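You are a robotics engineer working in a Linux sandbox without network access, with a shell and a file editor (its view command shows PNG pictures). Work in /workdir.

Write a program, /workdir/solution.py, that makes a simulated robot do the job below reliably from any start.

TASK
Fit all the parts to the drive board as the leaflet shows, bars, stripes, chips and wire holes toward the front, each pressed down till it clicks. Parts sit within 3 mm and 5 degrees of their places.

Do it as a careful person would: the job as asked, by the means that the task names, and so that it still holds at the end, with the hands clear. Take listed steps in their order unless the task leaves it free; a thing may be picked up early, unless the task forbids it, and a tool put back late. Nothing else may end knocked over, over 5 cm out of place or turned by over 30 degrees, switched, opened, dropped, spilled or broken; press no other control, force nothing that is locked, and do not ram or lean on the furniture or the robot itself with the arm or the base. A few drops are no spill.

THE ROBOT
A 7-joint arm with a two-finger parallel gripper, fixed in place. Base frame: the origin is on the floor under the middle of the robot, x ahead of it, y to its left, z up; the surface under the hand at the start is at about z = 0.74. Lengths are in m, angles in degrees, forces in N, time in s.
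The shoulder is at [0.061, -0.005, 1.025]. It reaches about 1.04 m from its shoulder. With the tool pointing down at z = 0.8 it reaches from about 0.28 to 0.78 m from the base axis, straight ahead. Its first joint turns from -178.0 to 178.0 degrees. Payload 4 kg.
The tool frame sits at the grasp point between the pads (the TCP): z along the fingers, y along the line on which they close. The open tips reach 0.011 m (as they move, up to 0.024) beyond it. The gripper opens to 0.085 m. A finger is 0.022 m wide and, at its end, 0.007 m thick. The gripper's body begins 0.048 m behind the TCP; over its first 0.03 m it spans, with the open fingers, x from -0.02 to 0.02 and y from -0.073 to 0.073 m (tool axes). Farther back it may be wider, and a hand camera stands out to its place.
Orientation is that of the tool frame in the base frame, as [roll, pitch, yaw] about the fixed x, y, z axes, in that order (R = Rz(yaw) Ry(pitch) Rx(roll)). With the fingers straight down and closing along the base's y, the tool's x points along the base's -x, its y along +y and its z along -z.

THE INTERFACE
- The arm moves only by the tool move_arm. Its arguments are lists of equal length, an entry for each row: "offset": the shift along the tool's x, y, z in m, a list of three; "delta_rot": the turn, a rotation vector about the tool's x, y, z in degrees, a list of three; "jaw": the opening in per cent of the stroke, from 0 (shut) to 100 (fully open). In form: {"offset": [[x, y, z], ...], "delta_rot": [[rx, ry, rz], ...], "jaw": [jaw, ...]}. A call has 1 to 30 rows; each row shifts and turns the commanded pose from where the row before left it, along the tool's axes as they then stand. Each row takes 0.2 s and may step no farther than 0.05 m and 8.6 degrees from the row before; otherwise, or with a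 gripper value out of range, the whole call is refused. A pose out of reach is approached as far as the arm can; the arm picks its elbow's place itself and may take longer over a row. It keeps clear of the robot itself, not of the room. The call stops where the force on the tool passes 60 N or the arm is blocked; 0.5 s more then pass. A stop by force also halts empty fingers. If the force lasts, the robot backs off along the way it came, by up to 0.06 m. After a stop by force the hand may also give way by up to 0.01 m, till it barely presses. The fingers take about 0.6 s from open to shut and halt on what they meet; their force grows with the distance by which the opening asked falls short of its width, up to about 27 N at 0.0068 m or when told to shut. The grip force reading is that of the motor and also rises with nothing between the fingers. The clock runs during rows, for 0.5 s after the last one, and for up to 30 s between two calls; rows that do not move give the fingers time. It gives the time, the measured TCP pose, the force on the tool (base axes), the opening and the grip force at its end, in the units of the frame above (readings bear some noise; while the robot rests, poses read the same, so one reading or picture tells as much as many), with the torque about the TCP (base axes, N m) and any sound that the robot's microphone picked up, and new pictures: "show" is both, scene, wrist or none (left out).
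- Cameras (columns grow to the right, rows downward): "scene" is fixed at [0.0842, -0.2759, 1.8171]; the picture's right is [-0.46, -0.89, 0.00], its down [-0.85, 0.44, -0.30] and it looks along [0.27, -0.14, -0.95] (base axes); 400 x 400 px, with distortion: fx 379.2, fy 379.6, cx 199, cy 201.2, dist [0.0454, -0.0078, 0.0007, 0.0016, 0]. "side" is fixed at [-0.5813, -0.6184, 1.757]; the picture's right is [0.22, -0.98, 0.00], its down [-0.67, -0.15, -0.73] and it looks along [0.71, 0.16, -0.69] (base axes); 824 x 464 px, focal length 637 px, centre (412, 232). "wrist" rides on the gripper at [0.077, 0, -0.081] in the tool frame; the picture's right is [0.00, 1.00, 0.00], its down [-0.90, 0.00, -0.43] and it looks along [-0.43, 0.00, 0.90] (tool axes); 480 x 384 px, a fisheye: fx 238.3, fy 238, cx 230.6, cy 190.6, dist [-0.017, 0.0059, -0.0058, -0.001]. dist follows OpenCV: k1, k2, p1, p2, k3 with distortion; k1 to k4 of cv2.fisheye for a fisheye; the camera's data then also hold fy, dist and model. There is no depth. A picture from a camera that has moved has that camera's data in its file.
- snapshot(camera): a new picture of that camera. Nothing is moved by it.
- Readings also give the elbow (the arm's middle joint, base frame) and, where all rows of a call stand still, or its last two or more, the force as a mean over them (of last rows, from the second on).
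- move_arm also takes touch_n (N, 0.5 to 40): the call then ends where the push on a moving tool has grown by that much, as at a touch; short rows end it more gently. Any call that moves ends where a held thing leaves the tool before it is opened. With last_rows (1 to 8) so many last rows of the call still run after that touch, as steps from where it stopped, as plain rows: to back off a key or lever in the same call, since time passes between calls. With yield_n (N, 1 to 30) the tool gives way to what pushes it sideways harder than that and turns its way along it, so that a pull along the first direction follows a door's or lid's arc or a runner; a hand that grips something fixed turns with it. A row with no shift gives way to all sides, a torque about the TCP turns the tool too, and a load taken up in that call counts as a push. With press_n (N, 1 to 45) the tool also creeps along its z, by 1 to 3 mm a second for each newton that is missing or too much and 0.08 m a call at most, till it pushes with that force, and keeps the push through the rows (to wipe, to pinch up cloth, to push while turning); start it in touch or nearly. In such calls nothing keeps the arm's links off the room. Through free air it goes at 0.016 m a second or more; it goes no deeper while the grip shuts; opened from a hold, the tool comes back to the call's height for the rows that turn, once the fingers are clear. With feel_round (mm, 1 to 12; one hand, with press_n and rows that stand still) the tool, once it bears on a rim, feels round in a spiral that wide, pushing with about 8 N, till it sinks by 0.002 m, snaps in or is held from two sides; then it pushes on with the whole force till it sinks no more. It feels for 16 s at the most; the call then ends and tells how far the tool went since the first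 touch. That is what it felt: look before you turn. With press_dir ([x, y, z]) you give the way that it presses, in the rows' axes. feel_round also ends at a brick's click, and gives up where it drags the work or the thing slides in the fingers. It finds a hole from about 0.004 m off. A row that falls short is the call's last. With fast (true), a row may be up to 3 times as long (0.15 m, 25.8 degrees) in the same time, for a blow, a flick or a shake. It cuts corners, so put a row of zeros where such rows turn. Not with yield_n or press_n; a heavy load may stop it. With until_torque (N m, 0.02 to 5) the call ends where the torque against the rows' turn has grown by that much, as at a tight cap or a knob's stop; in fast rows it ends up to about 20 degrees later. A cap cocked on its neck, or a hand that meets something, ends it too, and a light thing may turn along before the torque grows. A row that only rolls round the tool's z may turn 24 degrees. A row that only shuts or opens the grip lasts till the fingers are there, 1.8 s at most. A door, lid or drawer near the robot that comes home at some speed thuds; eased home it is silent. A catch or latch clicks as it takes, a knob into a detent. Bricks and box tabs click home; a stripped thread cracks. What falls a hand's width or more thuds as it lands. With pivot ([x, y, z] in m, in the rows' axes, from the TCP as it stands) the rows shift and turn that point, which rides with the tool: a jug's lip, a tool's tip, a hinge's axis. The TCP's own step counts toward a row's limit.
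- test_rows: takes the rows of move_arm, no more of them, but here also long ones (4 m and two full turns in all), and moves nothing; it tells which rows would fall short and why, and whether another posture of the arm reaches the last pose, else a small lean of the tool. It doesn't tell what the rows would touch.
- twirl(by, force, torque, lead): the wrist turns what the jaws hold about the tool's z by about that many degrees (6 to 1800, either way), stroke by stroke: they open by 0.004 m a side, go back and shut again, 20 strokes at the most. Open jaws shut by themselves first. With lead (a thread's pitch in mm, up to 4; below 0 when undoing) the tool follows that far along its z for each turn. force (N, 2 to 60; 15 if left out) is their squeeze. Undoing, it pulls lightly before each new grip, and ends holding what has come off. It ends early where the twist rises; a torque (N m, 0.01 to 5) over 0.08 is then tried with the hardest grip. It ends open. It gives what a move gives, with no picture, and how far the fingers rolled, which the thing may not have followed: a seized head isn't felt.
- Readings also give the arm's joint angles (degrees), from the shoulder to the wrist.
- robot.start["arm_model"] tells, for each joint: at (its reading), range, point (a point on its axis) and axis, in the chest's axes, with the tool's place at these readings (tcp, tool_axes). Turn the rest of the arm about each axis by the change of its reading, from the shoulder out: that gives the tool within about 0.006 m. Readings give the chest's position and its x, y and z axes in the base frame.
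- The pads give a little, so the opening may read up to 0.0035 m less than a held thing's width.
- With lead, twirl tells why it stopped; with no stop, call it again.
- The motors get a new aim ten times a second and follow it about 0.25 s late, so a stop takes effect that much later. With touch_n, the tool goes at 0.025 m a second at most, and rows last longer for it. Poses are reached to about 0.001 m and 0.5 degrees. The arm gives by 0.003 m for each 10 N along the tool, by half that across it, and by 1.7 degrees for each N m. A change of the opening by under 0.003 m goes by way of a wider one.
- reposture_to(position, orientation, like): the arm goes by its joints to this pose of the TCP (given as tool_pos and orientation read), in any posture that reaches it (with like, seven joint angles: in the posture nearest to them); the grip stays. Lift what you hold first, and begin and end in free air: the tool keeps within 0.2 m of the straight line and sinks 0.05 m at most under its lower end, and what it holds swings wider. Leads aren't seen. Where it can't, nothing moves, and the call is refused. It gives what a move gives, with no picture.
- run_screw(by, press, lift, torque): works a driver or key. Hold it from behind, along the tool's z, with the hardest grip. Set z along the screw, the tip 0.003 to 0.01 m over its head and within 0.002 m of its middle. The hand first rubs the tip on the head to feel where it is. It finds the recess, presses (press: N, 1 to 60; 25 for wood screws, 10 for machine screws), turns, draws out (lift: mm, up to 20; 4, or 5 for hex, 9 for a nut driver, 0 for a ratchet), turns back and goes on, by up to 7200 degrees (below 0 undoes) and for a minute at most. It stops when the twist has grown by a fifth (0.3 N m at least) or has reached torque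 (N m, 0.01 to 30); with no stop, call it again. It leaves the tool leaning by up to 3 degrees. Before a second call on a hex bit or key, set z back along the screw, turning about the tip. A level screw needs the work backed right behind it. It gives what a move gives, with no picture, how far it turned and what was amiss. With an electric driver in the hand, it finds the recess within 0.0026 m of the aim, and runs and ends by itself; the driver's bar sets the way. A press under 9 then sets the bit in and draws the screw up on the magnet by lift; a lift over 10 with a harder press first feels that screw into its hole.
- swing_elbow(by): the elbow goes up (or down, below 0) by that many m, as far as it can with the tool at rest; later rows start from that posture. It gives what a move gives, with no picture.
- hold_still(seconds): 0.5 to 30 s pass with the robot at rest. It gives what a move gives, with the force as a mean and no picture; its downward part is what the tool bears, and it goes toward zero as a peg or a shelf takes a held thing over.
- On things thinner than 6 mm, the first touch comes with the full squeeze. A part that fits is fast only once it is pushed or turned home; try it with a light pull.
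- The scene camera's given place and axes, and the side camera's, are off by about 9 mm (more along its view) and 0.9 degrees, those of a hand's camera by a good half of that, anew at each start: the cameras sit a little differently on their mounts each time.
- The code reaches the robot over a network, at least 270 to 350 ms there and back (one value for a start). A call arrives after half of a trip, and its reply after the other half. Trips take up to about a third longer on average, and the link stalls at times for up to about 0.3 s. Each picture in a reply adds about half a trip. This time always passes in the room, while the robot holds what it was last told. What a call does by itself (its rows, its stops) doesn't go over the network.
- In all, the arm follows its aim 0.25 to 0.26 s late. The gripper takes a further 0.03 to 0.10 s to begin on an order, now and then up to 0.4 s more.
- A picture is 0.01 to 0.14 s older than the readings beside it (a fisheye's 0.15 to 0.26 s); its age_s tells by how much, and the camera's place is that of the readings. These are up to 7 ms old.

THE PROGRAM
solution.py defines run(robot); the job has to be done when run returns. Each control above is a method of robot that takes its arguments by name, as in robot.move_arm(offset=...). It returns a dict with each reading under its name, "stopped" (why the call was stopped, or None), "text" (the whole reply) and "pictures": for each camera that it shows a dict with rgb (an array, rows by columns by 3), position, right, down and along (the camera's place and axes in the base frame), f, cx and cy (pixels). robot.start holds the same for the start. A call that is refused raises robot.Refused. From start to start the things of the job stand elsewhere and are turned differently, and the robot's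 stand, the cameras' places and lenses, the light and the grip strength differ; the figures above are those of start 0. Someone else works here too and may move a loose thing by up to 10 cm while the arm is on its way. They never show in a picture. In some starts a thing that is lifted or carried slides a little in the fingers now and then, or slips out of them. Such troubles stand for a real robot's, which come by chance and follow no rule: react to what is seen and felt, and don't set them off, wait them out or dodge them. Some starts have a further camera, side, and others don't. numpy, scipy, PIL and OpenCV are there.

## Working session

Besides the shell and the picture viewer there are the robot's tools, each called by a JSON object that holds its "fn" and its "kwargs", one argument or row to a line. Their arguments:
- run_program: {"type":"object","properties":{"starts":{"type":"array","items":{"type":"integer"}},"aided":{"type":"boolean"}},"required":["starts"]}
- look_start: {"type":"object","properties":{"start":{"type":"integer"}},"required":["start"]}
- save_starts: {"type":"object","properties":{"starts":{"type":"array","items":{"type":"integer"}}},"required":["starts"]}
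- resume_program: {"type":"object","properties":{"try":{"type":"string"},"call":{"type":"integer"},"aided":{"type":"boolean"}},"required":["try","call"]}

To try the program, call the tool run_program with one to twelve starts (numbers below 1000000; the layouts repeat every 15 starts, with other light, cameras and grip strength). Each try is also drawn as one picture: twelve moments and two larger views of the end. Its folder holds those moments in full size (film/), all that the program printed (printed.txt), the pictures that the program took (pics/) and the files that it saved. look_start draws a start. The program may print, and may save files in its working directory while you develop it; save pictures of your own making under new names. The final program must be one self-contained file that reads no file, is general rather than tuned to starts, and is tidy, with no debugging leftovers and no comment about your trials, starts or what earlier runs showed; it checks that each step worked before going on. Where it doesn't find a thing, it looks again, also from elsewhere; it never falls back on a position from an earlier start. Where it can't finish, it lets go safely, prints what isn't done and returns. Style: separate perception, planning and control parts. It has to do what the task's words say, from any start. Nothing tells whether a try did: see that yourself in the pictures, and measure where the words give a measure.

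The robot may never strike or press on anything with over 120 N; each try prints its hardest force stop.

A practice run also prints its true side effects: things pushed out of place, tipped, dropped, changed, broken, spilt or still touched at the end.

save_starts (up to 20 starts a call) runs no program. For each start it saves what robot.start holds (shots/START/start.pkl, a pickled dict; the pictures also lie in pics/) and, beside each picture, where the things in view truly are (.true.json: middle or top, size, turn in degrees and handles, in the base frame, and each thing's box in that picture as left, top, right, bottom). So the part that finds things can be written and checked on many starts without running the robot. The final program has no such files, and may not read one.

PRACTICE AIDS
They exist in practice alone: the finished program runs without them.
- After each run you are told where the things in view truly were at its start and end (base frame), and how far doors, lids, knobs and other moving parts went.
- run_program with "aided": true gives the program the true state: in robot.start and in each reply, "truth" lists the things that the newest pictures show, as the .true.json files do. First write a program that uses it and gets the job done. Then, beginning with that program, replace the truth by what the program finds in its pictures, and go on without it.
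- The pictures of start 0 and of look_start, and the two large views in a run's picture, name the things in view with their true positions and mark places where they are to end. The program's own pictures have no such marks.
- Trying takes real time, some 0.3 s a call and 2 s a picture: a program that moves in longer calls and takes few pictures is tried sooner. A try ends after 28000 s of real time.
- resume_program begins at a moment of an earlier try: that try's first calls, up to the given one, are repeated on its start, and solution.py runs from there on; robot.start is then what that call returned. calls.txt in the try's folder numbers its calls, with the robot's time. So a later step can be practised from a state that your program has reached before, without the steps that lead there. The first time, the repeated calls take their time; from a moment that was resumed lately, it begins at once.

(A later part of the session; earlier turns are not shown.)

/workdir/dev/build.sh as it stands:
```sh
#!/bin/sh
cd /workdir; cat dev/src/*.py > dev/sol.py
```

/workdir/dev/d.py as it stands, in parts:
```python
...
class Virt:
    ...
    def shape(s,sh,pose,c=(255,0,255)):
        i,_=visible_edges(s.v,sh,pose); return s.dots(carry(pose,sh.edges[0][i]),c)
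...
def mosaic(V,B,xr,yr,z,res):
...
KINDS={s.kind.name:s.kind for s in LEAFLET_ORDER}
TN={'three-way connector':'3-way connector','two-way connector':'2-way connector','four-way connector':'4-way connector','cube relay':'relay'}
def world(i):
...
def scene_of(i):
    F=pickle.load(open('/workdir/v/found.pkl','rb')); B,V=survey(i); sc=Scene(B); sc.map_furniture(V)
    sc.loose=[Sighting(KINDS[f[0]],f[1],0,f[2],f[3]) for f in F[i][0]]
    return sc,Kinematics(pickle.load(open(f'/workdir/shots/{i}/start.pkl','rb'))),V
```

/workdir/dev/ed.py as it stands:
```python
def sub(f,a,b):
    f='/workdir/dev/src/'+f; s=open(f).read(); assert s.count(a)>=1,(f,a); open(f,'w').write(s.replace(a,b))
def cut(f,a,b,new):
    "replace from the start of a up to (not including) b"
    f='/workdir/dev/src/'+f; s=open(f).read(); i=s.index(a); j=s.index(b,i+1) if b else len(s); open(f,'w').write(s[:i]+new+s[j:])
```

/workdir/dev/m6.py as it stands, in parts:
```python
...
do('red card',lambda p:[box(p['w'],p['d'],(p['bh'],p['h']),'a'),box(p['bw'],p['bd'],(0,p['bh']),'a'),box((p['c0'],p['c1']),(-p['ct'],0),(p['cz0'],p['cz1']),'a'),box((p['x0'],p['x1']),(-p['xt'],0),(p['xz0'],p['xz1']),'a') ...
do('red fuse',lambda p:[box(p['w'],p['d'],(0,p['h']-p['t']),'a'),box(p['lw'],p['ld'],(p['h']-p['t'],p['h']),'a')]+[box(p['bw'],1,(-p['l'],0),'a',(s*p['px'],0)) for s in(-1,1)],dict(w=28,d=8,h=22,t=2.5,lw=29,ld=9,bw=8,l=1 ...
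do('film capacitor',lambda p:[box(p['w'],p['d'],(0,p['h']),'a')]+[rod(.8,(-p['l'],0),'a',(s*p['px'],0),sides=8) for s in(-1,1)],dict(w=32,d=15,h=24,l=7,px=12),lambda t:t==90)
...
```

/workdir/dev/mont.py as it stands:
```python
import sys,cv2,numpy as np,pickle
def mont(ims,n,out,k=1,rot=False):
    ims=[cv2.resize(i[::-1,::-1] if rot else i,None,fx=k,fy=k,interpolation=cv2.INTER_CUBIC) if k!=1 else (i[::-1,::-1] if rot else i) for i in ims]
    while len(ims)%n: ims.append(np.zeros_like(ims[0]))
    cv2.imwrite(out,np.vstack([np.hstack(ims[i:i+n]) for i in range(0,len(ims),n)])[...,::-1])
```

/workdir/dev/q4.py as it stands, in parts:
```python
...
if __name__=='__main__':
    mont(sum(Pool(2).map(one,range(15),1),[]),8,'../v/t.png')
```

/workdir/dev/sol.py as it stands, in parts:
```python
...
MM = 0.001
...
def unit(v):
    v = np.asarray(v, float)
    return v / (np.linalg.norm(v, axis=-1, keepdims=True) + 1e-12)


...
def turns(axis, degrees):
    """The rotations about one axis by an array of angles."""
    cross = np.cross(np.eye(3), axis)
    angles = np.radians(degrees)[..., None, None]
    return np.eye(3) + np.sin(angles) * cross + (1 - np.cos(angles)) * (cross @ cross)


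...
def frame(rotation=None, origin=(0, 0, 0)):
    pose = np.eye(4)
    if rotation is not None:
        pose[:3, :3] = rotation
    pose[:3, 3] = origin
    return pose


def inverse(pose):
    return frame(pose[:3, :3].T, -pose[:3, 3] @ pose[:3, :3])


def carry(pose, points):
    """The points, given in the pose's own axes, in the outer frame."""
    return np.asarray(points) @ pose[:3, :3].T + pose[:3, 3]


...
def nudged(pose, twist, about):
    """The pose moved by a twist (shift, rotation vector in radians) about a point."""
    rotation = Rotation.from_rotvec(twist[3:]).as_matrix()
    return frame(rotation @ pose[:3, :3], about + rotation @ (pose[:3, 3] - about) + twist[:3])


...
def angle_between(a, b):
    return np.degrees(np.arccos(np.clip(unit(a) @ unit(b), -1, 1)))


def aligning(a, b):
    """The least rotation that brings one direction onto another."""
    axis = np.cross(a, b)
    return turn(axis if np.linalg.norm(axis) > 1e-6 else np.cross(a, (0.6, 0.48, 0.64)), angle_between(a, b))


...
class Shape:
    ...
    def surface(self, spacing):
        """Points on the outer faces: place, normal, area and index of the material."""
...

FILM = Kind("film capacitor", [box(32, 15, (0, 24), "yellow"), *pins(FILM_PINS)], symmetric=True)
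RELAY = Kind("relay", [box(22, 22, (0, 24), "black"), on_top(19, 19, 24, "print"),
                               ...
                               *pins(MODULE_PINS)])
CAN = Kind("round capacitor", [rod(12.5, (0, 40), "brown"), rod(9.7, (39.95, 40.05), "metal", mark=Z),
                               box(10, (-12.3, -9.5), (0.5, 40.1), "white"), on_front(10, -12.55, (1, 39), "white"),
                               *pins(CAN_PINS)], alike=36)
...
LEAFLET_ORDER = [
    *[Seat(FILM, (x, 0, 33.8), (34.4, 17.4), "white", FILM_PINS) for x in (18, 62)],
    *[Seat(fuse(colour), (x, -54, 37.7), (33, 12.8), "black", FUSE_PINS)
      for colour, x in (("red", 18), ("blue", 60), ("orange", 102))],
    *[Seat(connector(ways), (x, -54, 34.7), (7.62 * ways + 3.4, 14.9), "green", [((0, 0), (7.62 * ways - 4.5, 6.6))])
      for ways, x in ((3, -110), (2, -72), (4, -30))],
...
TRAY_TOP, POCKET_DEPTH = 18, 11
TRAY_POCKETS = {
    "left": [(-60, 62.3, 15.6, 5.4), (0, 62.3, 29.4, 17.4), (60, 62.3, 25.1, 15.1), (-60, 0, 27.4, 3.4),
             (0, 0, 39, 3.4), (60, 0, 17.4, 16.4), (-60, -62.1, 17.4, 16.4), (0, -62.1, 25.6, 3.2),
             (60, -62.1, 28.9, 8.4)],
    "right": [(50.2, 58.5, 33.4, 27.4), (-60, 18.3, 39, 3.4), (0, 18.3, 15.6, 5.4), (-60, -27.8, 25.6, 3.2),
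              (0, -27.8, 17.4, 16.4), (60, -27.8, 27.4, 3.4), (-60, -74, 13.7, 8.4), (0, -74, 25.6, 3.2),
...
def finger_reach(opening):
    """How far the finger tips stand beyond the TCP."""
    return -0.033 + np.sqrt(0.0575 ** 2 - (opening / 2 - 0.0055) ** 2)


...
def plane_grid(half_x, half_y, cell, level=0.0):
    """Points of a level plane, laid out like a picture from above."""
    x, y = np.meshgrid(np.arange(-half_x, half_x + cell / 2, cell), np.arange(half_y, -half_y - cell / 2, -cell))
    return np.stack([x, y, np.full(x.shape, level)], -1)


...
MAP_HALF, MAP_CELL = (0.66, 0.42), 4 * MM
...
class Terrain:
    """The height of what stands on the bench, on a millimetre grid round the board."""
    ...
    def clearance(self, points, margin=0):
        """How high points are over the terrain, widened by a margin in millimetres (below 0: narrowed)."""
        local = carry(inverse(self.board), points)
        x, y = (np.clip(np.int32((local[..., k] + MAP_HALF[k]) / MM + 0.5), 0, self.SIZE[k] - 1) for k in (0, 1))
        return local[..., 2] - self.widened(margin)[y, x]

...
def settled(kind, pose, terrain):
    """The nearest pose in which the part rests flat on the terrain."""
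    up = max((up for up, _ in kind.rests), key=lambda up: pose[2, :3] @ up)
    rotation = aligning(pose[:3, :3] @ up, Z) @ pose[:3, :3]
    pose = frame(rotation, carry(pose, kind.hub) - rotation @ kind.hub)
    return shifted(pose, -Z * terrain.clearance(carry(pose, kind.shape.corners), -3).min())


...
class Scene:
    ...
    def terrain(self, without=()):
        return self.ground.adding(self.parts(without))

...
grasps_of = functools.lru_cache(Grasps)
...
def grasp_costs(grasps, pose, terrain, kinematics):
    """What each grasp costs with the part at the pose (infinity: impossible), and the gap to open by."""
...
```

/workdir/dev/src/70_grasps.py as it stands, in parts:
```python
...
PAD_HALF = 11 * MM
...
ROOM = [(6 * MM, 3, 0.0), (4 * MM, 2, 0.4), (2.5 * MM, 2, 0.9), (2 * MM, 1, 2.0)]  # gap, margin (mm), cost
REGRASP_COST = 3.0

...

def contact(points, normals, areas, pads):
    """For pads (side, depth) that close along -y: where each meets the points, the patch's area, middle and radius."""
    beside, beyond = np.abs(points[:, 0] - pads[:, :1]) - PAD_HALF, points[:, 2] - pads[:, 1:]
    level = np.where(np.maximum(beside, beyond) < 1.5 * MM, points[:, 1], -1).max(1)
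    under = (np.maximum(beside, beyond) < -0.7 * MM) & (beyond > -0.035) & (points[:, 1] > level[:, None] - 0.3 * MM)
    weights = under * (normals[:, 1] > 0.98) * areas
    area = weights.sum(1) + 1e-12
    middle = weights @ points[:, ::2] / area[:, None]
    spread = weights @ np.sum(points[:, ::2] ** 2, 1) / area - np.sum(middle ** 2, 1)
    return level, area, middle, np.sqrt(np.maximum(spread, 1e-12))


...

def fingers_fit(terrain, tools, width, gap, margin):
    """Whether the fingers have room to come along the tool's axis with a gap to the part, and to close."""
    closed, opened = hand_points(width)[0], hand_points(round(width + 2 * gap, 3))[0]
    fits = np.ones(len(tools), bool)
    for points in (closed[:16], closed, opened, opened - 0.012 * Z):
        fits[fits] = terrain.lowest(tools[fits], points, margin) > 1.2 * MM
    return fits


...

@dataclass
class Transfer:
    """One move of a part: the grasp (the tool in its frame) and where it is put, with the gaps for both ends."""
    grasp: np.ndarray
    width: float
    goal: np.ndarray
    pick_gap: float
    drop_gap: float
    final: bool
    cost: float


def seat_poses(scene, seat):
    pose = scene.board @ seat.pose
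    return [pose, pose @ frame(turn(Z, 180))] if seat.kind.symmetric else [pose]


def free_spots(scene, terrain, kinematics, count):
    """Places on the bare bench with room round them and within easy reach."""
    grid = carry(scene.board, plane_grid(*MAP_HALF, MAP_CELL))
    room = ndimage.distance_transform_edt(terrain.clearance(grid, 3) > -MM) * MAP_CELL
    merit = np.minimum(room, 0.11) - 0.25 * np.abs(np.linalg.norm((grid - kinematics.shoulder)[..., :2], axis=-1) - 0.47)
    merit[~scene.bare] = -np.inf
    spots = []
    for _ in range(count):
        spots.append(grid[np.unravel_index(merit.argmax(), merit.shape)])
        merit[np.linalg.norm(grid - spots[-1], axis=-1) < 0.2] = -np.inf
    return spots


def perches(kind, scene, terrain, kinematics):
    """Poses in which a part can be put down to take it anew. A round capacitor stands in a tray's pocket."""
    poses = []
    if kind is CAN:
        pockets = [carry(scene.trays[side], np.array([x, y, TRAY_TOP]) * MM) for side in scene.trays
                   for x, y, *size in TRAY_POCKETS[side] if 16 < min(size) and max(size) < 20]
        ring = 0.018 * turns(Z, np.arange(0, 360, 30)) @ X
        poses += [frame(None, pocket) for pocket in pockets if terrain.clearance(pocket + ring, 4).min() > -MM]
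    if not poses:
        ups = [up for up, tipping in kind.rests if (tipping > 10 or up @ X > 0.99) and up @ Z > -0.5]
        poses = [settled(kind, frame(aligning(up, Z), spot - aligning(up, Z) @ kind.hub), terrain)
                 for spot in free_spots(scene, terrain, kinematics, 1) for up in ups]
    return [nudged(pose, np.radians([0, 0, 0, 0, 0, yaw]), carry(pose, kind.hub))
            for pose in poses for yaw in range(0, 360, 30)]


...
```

```bash
cd /workdir/dev && cat > p2.py <<'E'
from d import *
cases=[(0,'orange fuse',(327,133)),(3,'orange fuse',(189,42)),(3,'4-way connector',(-256,217)),(2,'red fuse',(327,132)),(2,'round capacitor',(101,125)),(4,'blue fuse',(-322,246)),(5,'film capacitor',(180,7)),(6,'blue fuse',(-329,234)),(6,'orange fuse',(-11,-99)),(8,'blue fuse',(-434,213)),(10,'round capacitor',(-24,129)),(11,'film capacitor',(399,3)),(11,'red fuse',(167,-29)),(11,'3-way connector',(250,250)),(13,'round capacitor',(-312,169))]
ims=[]; C={}
for i,n,at in cases:
    if i not in C: C[i]=scene_of(i)
    sc,K,V=C[i]; p=min([p for p in sc.loose if p.kind.name==n],key=lambda p:np.linalg.norm(carry(inverse(sc.board),p.middle)[:2]*1000-at))
    g=grasps_of(p.kind); T=sc.terrain([p]); c,_=grasp_costs(g,p.pose,T,K)
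    class K0:
        def strains(s,p): return np.zeros(len(p))
    c0,_=grasp_costs(g,p.pose,T,K0()); c1,_=grasp_costs(g,p.pose,Terrain(sc.board),K)
    print(i,n,'r %.2f'%np.linalg.norm((p.middle-K.shoulder)[:2]),'valid',np.isfinite(c).sum(),'noIK',np.isfinite(c0).sum(),'noTerrain',np.isfinite(c1).sum())
    im=np.clip(mosaic(V,sc.board,(at[0]-75,at[0]+75),(at[1]-75,at[1]+75),10,0.6),0,255).astype(np.uint8).copy()
    h=T.heights[int(420+at[1]-75):int(420+at[1]+75),int(660+at[0]-75):int(660+at[0]+75)][::-1]
    h=cv2.resize(h,im.shape[1::-1],interpolation=0); e=cv2.morphologyEx(h,cv2.MORPH_GRADIENT,np.ones((2,2)))>0.003; im[e]=(255,0,255)
    s=unit(carry(inverse(sc.board),K.shoulder)[:2]*1000-at); cv2.arrowedLine(im,(125,125),(int(125+100*s[0]),int(125-100*s[1])),(255,255,0))
    cv2.putText(im,'%d %s'%(i,n),(3,14),0,0.45,(255,255,0)); ims.append(im)
mont(ims,5,'../v/t.png')
E
python p2.py
```

```text
0 orange fuse r 0.79 valid 0 noIK 0 noTerrain 18
3 orange fuse r 0.61 valid 0 noIK 0 noTerrain 108
3 4-way connector r 0.86 valid 0 noIK 883 noTerrain 506
2 red fuse r 0.77 valid 0 noIK 0 noTerrain 0
2 round capacitor r 0.70 valid 498 noIK 568 noTerrain 682
4 blue fuse r 0.85 valid 0 noIK 62 noTerrain 0
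5 film capacitor r 0.60 valid 0 noIK 0 noTerrain 585
6 blue fuse r 0.91 valid 0 noIK 76 noTerrain 0
6 orange fuse r 0.48 valid 0 noIK 0 noTerrain 8
8 blue fuse r 0.89 valid 0 noIK 10 noTerrain 0
10 round capacitor r 0.70 valid 148 noIK 151 noTerrain 597
11 film capacitor r 0.73 valid 0 noIK 0 noTerrain 372
11 red fuse r 0.58 valid 0 noIK 0 noTerrain 10
11 3-way connector r 0.87 valid 0 noIK 396 noTerrain 307
13 round capacitor r 0.71 valid 511 noIK 911 noTerrain 612
```

View /workdir/v/t.png

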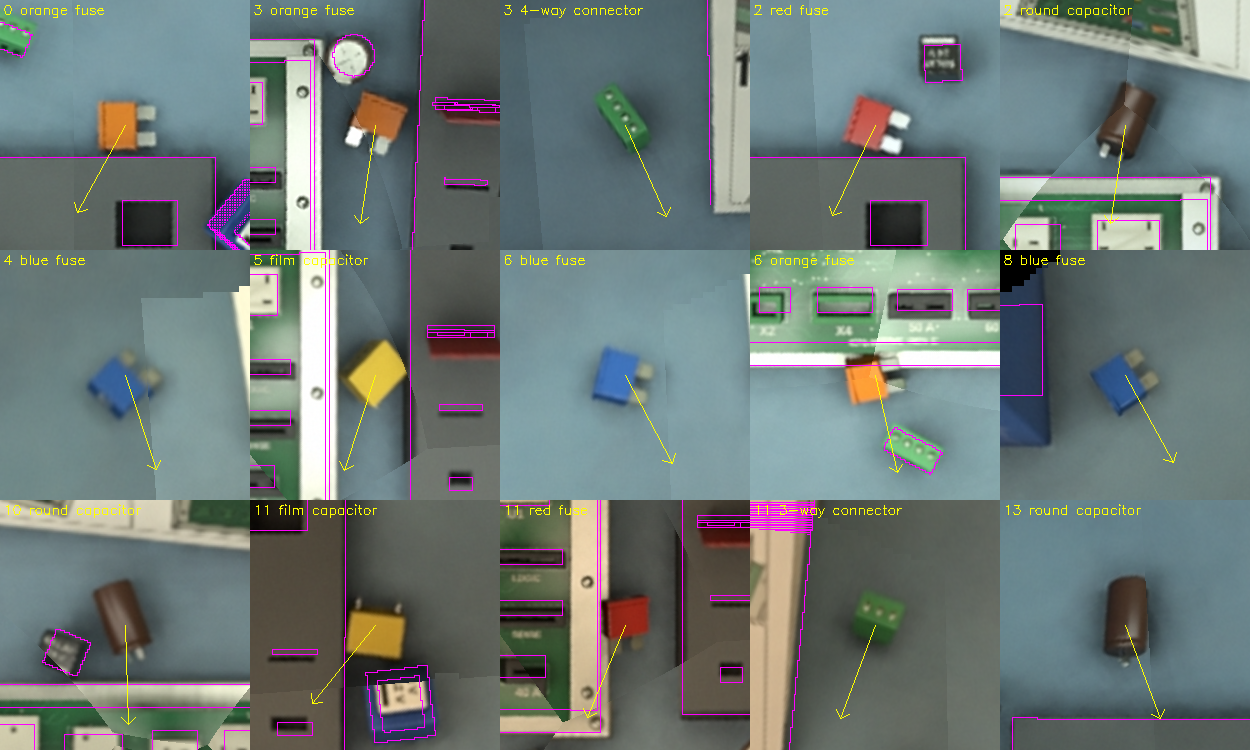

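```bash
cd /workdir/dev && python - <<'E'
from ed import *
cut('70_grasps.py','def contact(points','def fingers_fit','''def contact(points, areas, pads):
    """For pads (side, depth) that close along -y: where each meets the points; the patch's area, middle and radius."""
    outside = np.maximum(np.abs(points[:, 0] - pads[:, :1]) - PAD_HALF, points[:, 2] - pads[:, 1:])
    level = np.where(outside < 1.5 * MM, points[:, 1], -1).max(1)
    under = (outside < -0.7 * MM) & (points[:, 2] - pads[:, 1:] > -0.035) & (points[:, 1] > level[:, None] - 0.4 * MM)
    weights = under * areas
    area = weights.sum(1) + 1e-12
    middle = weights @ points[:, ::2] / area[:, None]
    spread = weights @ np.sum(points[:, ::2] ** 2, 1) / area - np.sum(middle ** 2, 1)
    return level, area, middle, np.sqrt(np.maximum(spread, 1e-12))


@functools.lru_cache
def skin(shape):
    """Close points on the shape's faces, with their normals and areas."""
    return shape.surface(1.1 * MM)[:3]


class Grasps:
    """Ways of holding a kind of part: tool poses in its frame, with widths and weaknesses.

    Each comes with its lever: how strongly a push along the pins would twist the part in
    the fingers. Rough grasps may pinch edges and pins; they only serve to shift a part.
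    """

    PADS = np.array(list(itertools.product(range(-16, 17, 4), np.arange(-12, 16, 1.5)))) * MM

    def __init__(self, kind, directions, rough=False):
        self.kind, self.rough = kind, rough
        rows = [row for closing, approach in directions
                for row in self.along(np.stack([np.cross(closing, approach), closing, approach], 1))]
        self.poses, self.widths, self.weaknesses, self.levers = map(np.array, zip(*rows))
        self.families = np.unique(self.poses[:, :3, :3].round(3) + 0.0, axis=0, return_inverse=True)[1].ravel()

    def along(self, axes):
        """The useful grasps with the tool's axes as given, and with the tool turned half round."""
        points, normals, areas = skin(self.kind.shape)
        points, facing, sides = (points - self.kind.hub) @ axes, normals @ axes[:, 1], []
        for side in (1, -1):
            near = side * facing > 0.3
            bearing = areas * (self.rough | (side * facing > 0.98))
            sides.append(contact(points[near] * (1, side, 1), bearing[near], self.PADS))
        level, area, middle, radius = map(np.array, zip(*sides))
        skew, off_centre = np.linalg.norm([middle[0] - middle[1], middle.mean(0)], axis=-1)
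        if self.rough:
            radius = radius.max(0) + MM
            weakness = 3 * MM / radius + 3 * MM ** 2 / area.min(0) + (skew / (radius + 0.2 * level.sum(0))) ** 2
            weakness += 0.2 * (off_centre / radius) ** 2
        else:
            radius = radius.min(0)
            weakness = 4 * MM / radius + 25 * MM ** 2 / area.min(0) + (skew ** 2 + 0.1 * off_centre ** 2) / radius ** 2
        weakness += np.abs(self.PADS[:, 0]) / 0.06
        deepest = np.where(weakness < 7, weakness, np.inf).reshape(9, -1)
        better = deepest < np.minimum.accumulate(np.c_[np.full(9, np.inf), deepest[:, :-1]], 1) - 0.02
        rows = []
        for index in np.flatnonzero(better):
            (side, depth), width = self.PADS[index], level[:, index].sum()
            origin = self.kind.hub + axes @ (side, level[0, index] - width / 2, depth - finger_reach(width))
            centre = self.kind.hub + axes[:, ::2] @ middle[:, index].mean(0)
            lever = abs(centre @ np.cross(axes[:, 1], Z)) / radius[index]
            rows += [(frame(axes * flip, origin), round(width, 3), weakness[index], lever) for flip in (1, (-1, -1, 1))]
        return rows


@functools.lru_cache
def firm_grasps(kind):
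    """Grasps across two flat faces."""
    axes = turns(Z, np.arange(0, 180, 15)) @ X if kind is CAN else (X, Y)
    return Grasps(kind, [(closing, approach) for closing in axes for approach in turns(closing, np.arange(0, 360, 7.5)) @ Z])


def rough_grasps(part):
    """Level pinches from all sides of the part as it lies."""
    back = part.pose[:3, :3].T
    return Grasps(part.kind, [(back @ closing, back @ approach) for closing in turns(Z, np.arange(0, 180, 7.5)) @ X
                              for approach in turns(closing, np.arange(-60, 61, 15)) @ -Z], rough=True)


''')
cut('70_grasps.py','def perches(',None,'''def perches(part, scene, terrain, kinematics, turned_over):
    """Poses in which the part can be put down to take it anew: as it lies, or also on its other sides."""
    kind = part.kind
    spot = free_spot(scene, terrain, kinematics)
    rotations = [part.pose[:3, :3]]
    if turned_over:
        rotations += [aligning(up, Z) for up, tipping in kind.rests if (tipping > 10 or up @ X > 0.99) and up @ Z > -0.5]
    poses = [settled(kind, frame(rotation, spot - rotation @ kind.hub), terrain) for rotation in rotations]
    poses = [pose for number, pose in enumerate(poses) if not number or pose[2, :3] @ poses[0][2, :3] < 0.999]
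    if kind is CAN and turned_over:
        pockets = [carry(scene.trays[side], np.array([x, y, TRAY_TOP]) * MM) for side in scene.trays
                   for x, y, *size in TRAY_POCKETS[side] if 16 < min(size) and max(size) < 20]
        ring = 0.018 * turns(Z, np.arange(0, 360, 30)) @ X
        poses += [frame(None, pocket) for pocket in pockets if terrain.clearance(pocket + ring, 4).min() > -MM]
    return [nudged(pose, np.radians([0, 0, 0, 0, 0, yaw]), carry(pose, kind.hub))
            for pose in poses for yaw in range(0, 360, 30)]


class Planner:
    """Finds the first move of the cheapest way to bring a part to its seat."""

    def __init__(self, scene, kinematics, part, seat, failed=()):
        self.scene, self.kinematics, self.part, self.failed = scene, kinematics, part, failed
        self.terrain = scene.terrain(without=[part])
        self.grasps = firm_grasps(part.kind)
        self.seats = seat_poses(scene, seat)
        costs, self.seat_gaps = self.table(self.grasps, self.seats)
        lean = np.arccos(np.clip(-self.grasps.poses[:, 2, 2], -1, 1))
        self.seat_costs = costs + 0.5 * self.grasps.levers ** 2 + lean ** 2

    def table(self, grasps, poses):
        """The costs and the gaps, with a row for each pose of the part and a column for each grasp."""
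        return np.array([grasp_costs(grasps, pose, self.terrain, self.kinematics) for pose in poses]).swapaxes(0, 1)

    def cheapest(self, grasps, goals, costs, gaps, final):
        picks, pick_gaps = grasp_costs(grasps, self.part.pose, self.terrain, self.kinematics)
        for tool in self.failed:
            picks += 2 * (np.einsum("nij,ij->n", (self.part.pose @ grasps.poses)[:, :3, :3], tool[:3, :3]) > 2.9)
        totals = picks + grasps.weaknesses + costs
        goal, index = np.unravel_index(totals.argmin(), totals.shape)
        return Transfer(self.part, grasps.poses[index], grasps.widths[index], grasps.rough, goals[goal], final,
                        pick_gaps[index], gaps[goal, index], totals[goal, index])

    def direct(self):
        return self.cheapest(self.grasps, self.seats, self.seat_costs, self.seat_gaps, True)

    def by_perch(self):
        goals = perches(self.part, self.scene, self.terrain, self.kinematics, turned_over=True)
        places, gaps = self.table(self.grasps, goals)
        ahead = self.seat_costs.min(0)
        for _ in range(3):
            self.onward = REGRASP_COST + (places + self.grasps.weaknesses + ahead).min(1, keepdims=True)
            ahead = np.minimum(ahead, (places + self.onward).min(0))
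        return self.cheapest(self.grasps, goals, places + self.onward, gaps, False)

    def by_pinch(self):
        grasps = rough_grasps(self.part)
        goals = perches(self.part, self.scene, self.terrain, self.kinematics, turned_over=False)
        places, gaps = self.table(grasps, goals)
        return self.cheapest(grasps, goals, places + self.onward[:len(goals)] + PINCH_COST, gaps, False)

    def best(self):
        """The best transfer; its cost is infinite if there is none."""
        transfer = self.direct()
        if transfer.cost > REGRASP_COST + 3:
            transfer = min(transfer, self.by_perch(), key=lambda each: each.cost)
            if transfer.cost > self.onward.min() + PINCH_COST + 2:
                transfer = min(transfer, self.by_pinch(), key=lambda each: each.cost)
        return transfer
''')
cut('70_grasps.py','@dataclass\nclass Transfer','def seat_poses','''@dataclass
class Transfer:
    """One move of a part: the grasp (the tool in the part's frame), where it goes, and the gaps at both ends."""
    part: Sighting
    grasp: np.ndarray
    width: float
    rough: bool
    goal: np.ndarray
    final: bool
    pick_gap: float
    drop_gap: float
    cost: float


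''')
cut('70_grasps.py','def free_spots','def perches','''def free_spot(scene, terrain, kinematics):
    """A place on the bare bench with room round it and within easy reach."""
    grid = carry(scene.board, plane_grid(*MAP_HALF, MAP_CELL))
    room = ndimage.distance_transform_edt(terrain.clearance(grid, 3) > -MM) * MAP_CELL
    merit = np.minimum(room, 0.11) - 0.25 * np.abs(np.linalg.norm((grid - kinematics.shoulder)[..., :2], axis=-1) - 0.47)
    return grid[np.unravel_index(np.where(scene.bare, merit, -np.inf).argmax(), merit.shape)]


''')
sub('70_grasps.py','REGRASP_COST = 3.0','REGRASP_COST, PINCH_COST = 3.0, 3.0')
sub('70_grasps.py','''> 1.2 * MM
    return fits''','''> 0.9 * MM
    return fits''')
E
cat > p1.py <<'E'
from d import *
from multiprocessing import Pool
def lean(T): return angle_between(T[:3,2],-Z)*(1 if T[2,0]>0 else -1)
def one(i):
    sc,K,V=scene_of(i); out=[]; t00=time.time(); moves=0
    for seat in LEAFLET_ORDER:
        cands=[p for p in sc.loose if p.kind is seat.kind]
        if not cands: sc.fitted.append(seat); continue
        t=min((Planner(sc,K,p,seat).best() for p in cands),key=lambda t:t.cost); p=t.part
        at=np.round(carry(inverse(sc.board),p.middle)*1000).astype(int); tilt=angle_between(p.pose[:3,2],Z)
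        s='%s t%.0f %s'%(seat.kind.name[:9],tilt,at[:2])
        n=0; c0=t.cost
        while np.isfinite(t.cost) and n<4:
            s+=' [%s %.0f>%.0f c%.1f]'%('R%.0f'%(t.width*1000) if t.rough else 'xyz'[np.abs(t.grasp[:3,1]).argmax()],lean(p.pose@t.grasp),lean(t.goal@t.grasp),t.cost); n+=1
            if t.final: break
            p.pose=t.goal; t=Planner(sc,K,p,seat).best()
        if not np.isfinite(t.cost): s+=' NONE'
        if n>2 or c0>9.5 or len(sys.argv)>1: out.append(s)
        sc.loose.remove(p); sc.fitted.append(seat); moves+=n
    print(i,'%.0fs'%(time.time()-t00),moves,'\n   '.join(out),flush=True)
if __name__=='__main__':
    t0=time.time()
    print([(k.name[:6],len(firm_grasps(k).poses)) for k in KINDS.values()],time.time()-t0)
    if len(sys.argv)>1: one(int(sys.argv[1]))
    else: Pool(2).map(one,range(15),1)
E
python p1.py
```

```text
[('film c', 24424), ('red fu', 20324), ('blue f', 20324), ('orange', 20324), ('3-way ', 18928), ('2-way ', 16756), ('4-way ', 20204), ('relay', 24808), ('red ca', 9734), ('purple', 9734), ('ring i', 11220), ('power ', 24112), ('heat s', 28606), ('round ', 53288), ('transf', 28140)] 11.554937839508057
1 20s 22 
0 45s 23 orange fu t90 [327 133] [R22 -30>-30 c13.8] [x -45>45 c5.1]
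3 24s 20 orange fu t90 [189  42] NONE
2 84s 24 red fuse t90 [327 132] [R34 15>15 c12.5] [x 60>-30 c4.1]
   round cap t90 [101 125] [x 15>15 c9.6] [x -37>53 c5.5] [y 0>0 c0.6]
4 49s 24 blue fuse t90 [-322  246] [R35 -30>-30 c14.2] [x -45>45 c5.2]
5 40s 24 film capa t83 [180   7] [R42 0>11 c12.3] [x -45>45 c4.7]
   orange fu t90 [321 206] [x 23>23 c10.3] [x -45>45 c5.3]
6 26s 24 blue fuse t90 [-329  234] [R35 45>45 c14.3] [x -45>45 c5.3]
   orange fu t92 [-11 -99] [R23 -0>-28 c13.4] [x -45>45 c5.3]
   ring indu t99 [ 12 147] [x 13>13 c10.1] [x 62>-38 c4.6]
7 31s 25 
8 28s 24 blue fuse t90 [-434  213] [R22 -45>-45 c15.1] [x -45>45 c5.2]
9 21s 23 blue fuse t90 [-289  143] [x 8>7 c10.0] [x 60>-30 c5.4]
10 34s 22 
11 50s 23 film capa t90 [399   3] NONE
   red fuse t86 [167 -29] [R23 -15>-36 c12.6] [x 60>-30 c4.1]
12 55s 25 
13 38s 23 film capa t90 [ 216 -110] [x 0>0 c10.0] [x 60>-30 c4.6]
14 21s 24 blue fuse t104 [-150   98] [x 33>45 c12.3] [x -45>45 c5.4]
   orange fu t101 [ 115 -102] [x 4>-8 c9.8] [x 60>-30 c5.4]
```

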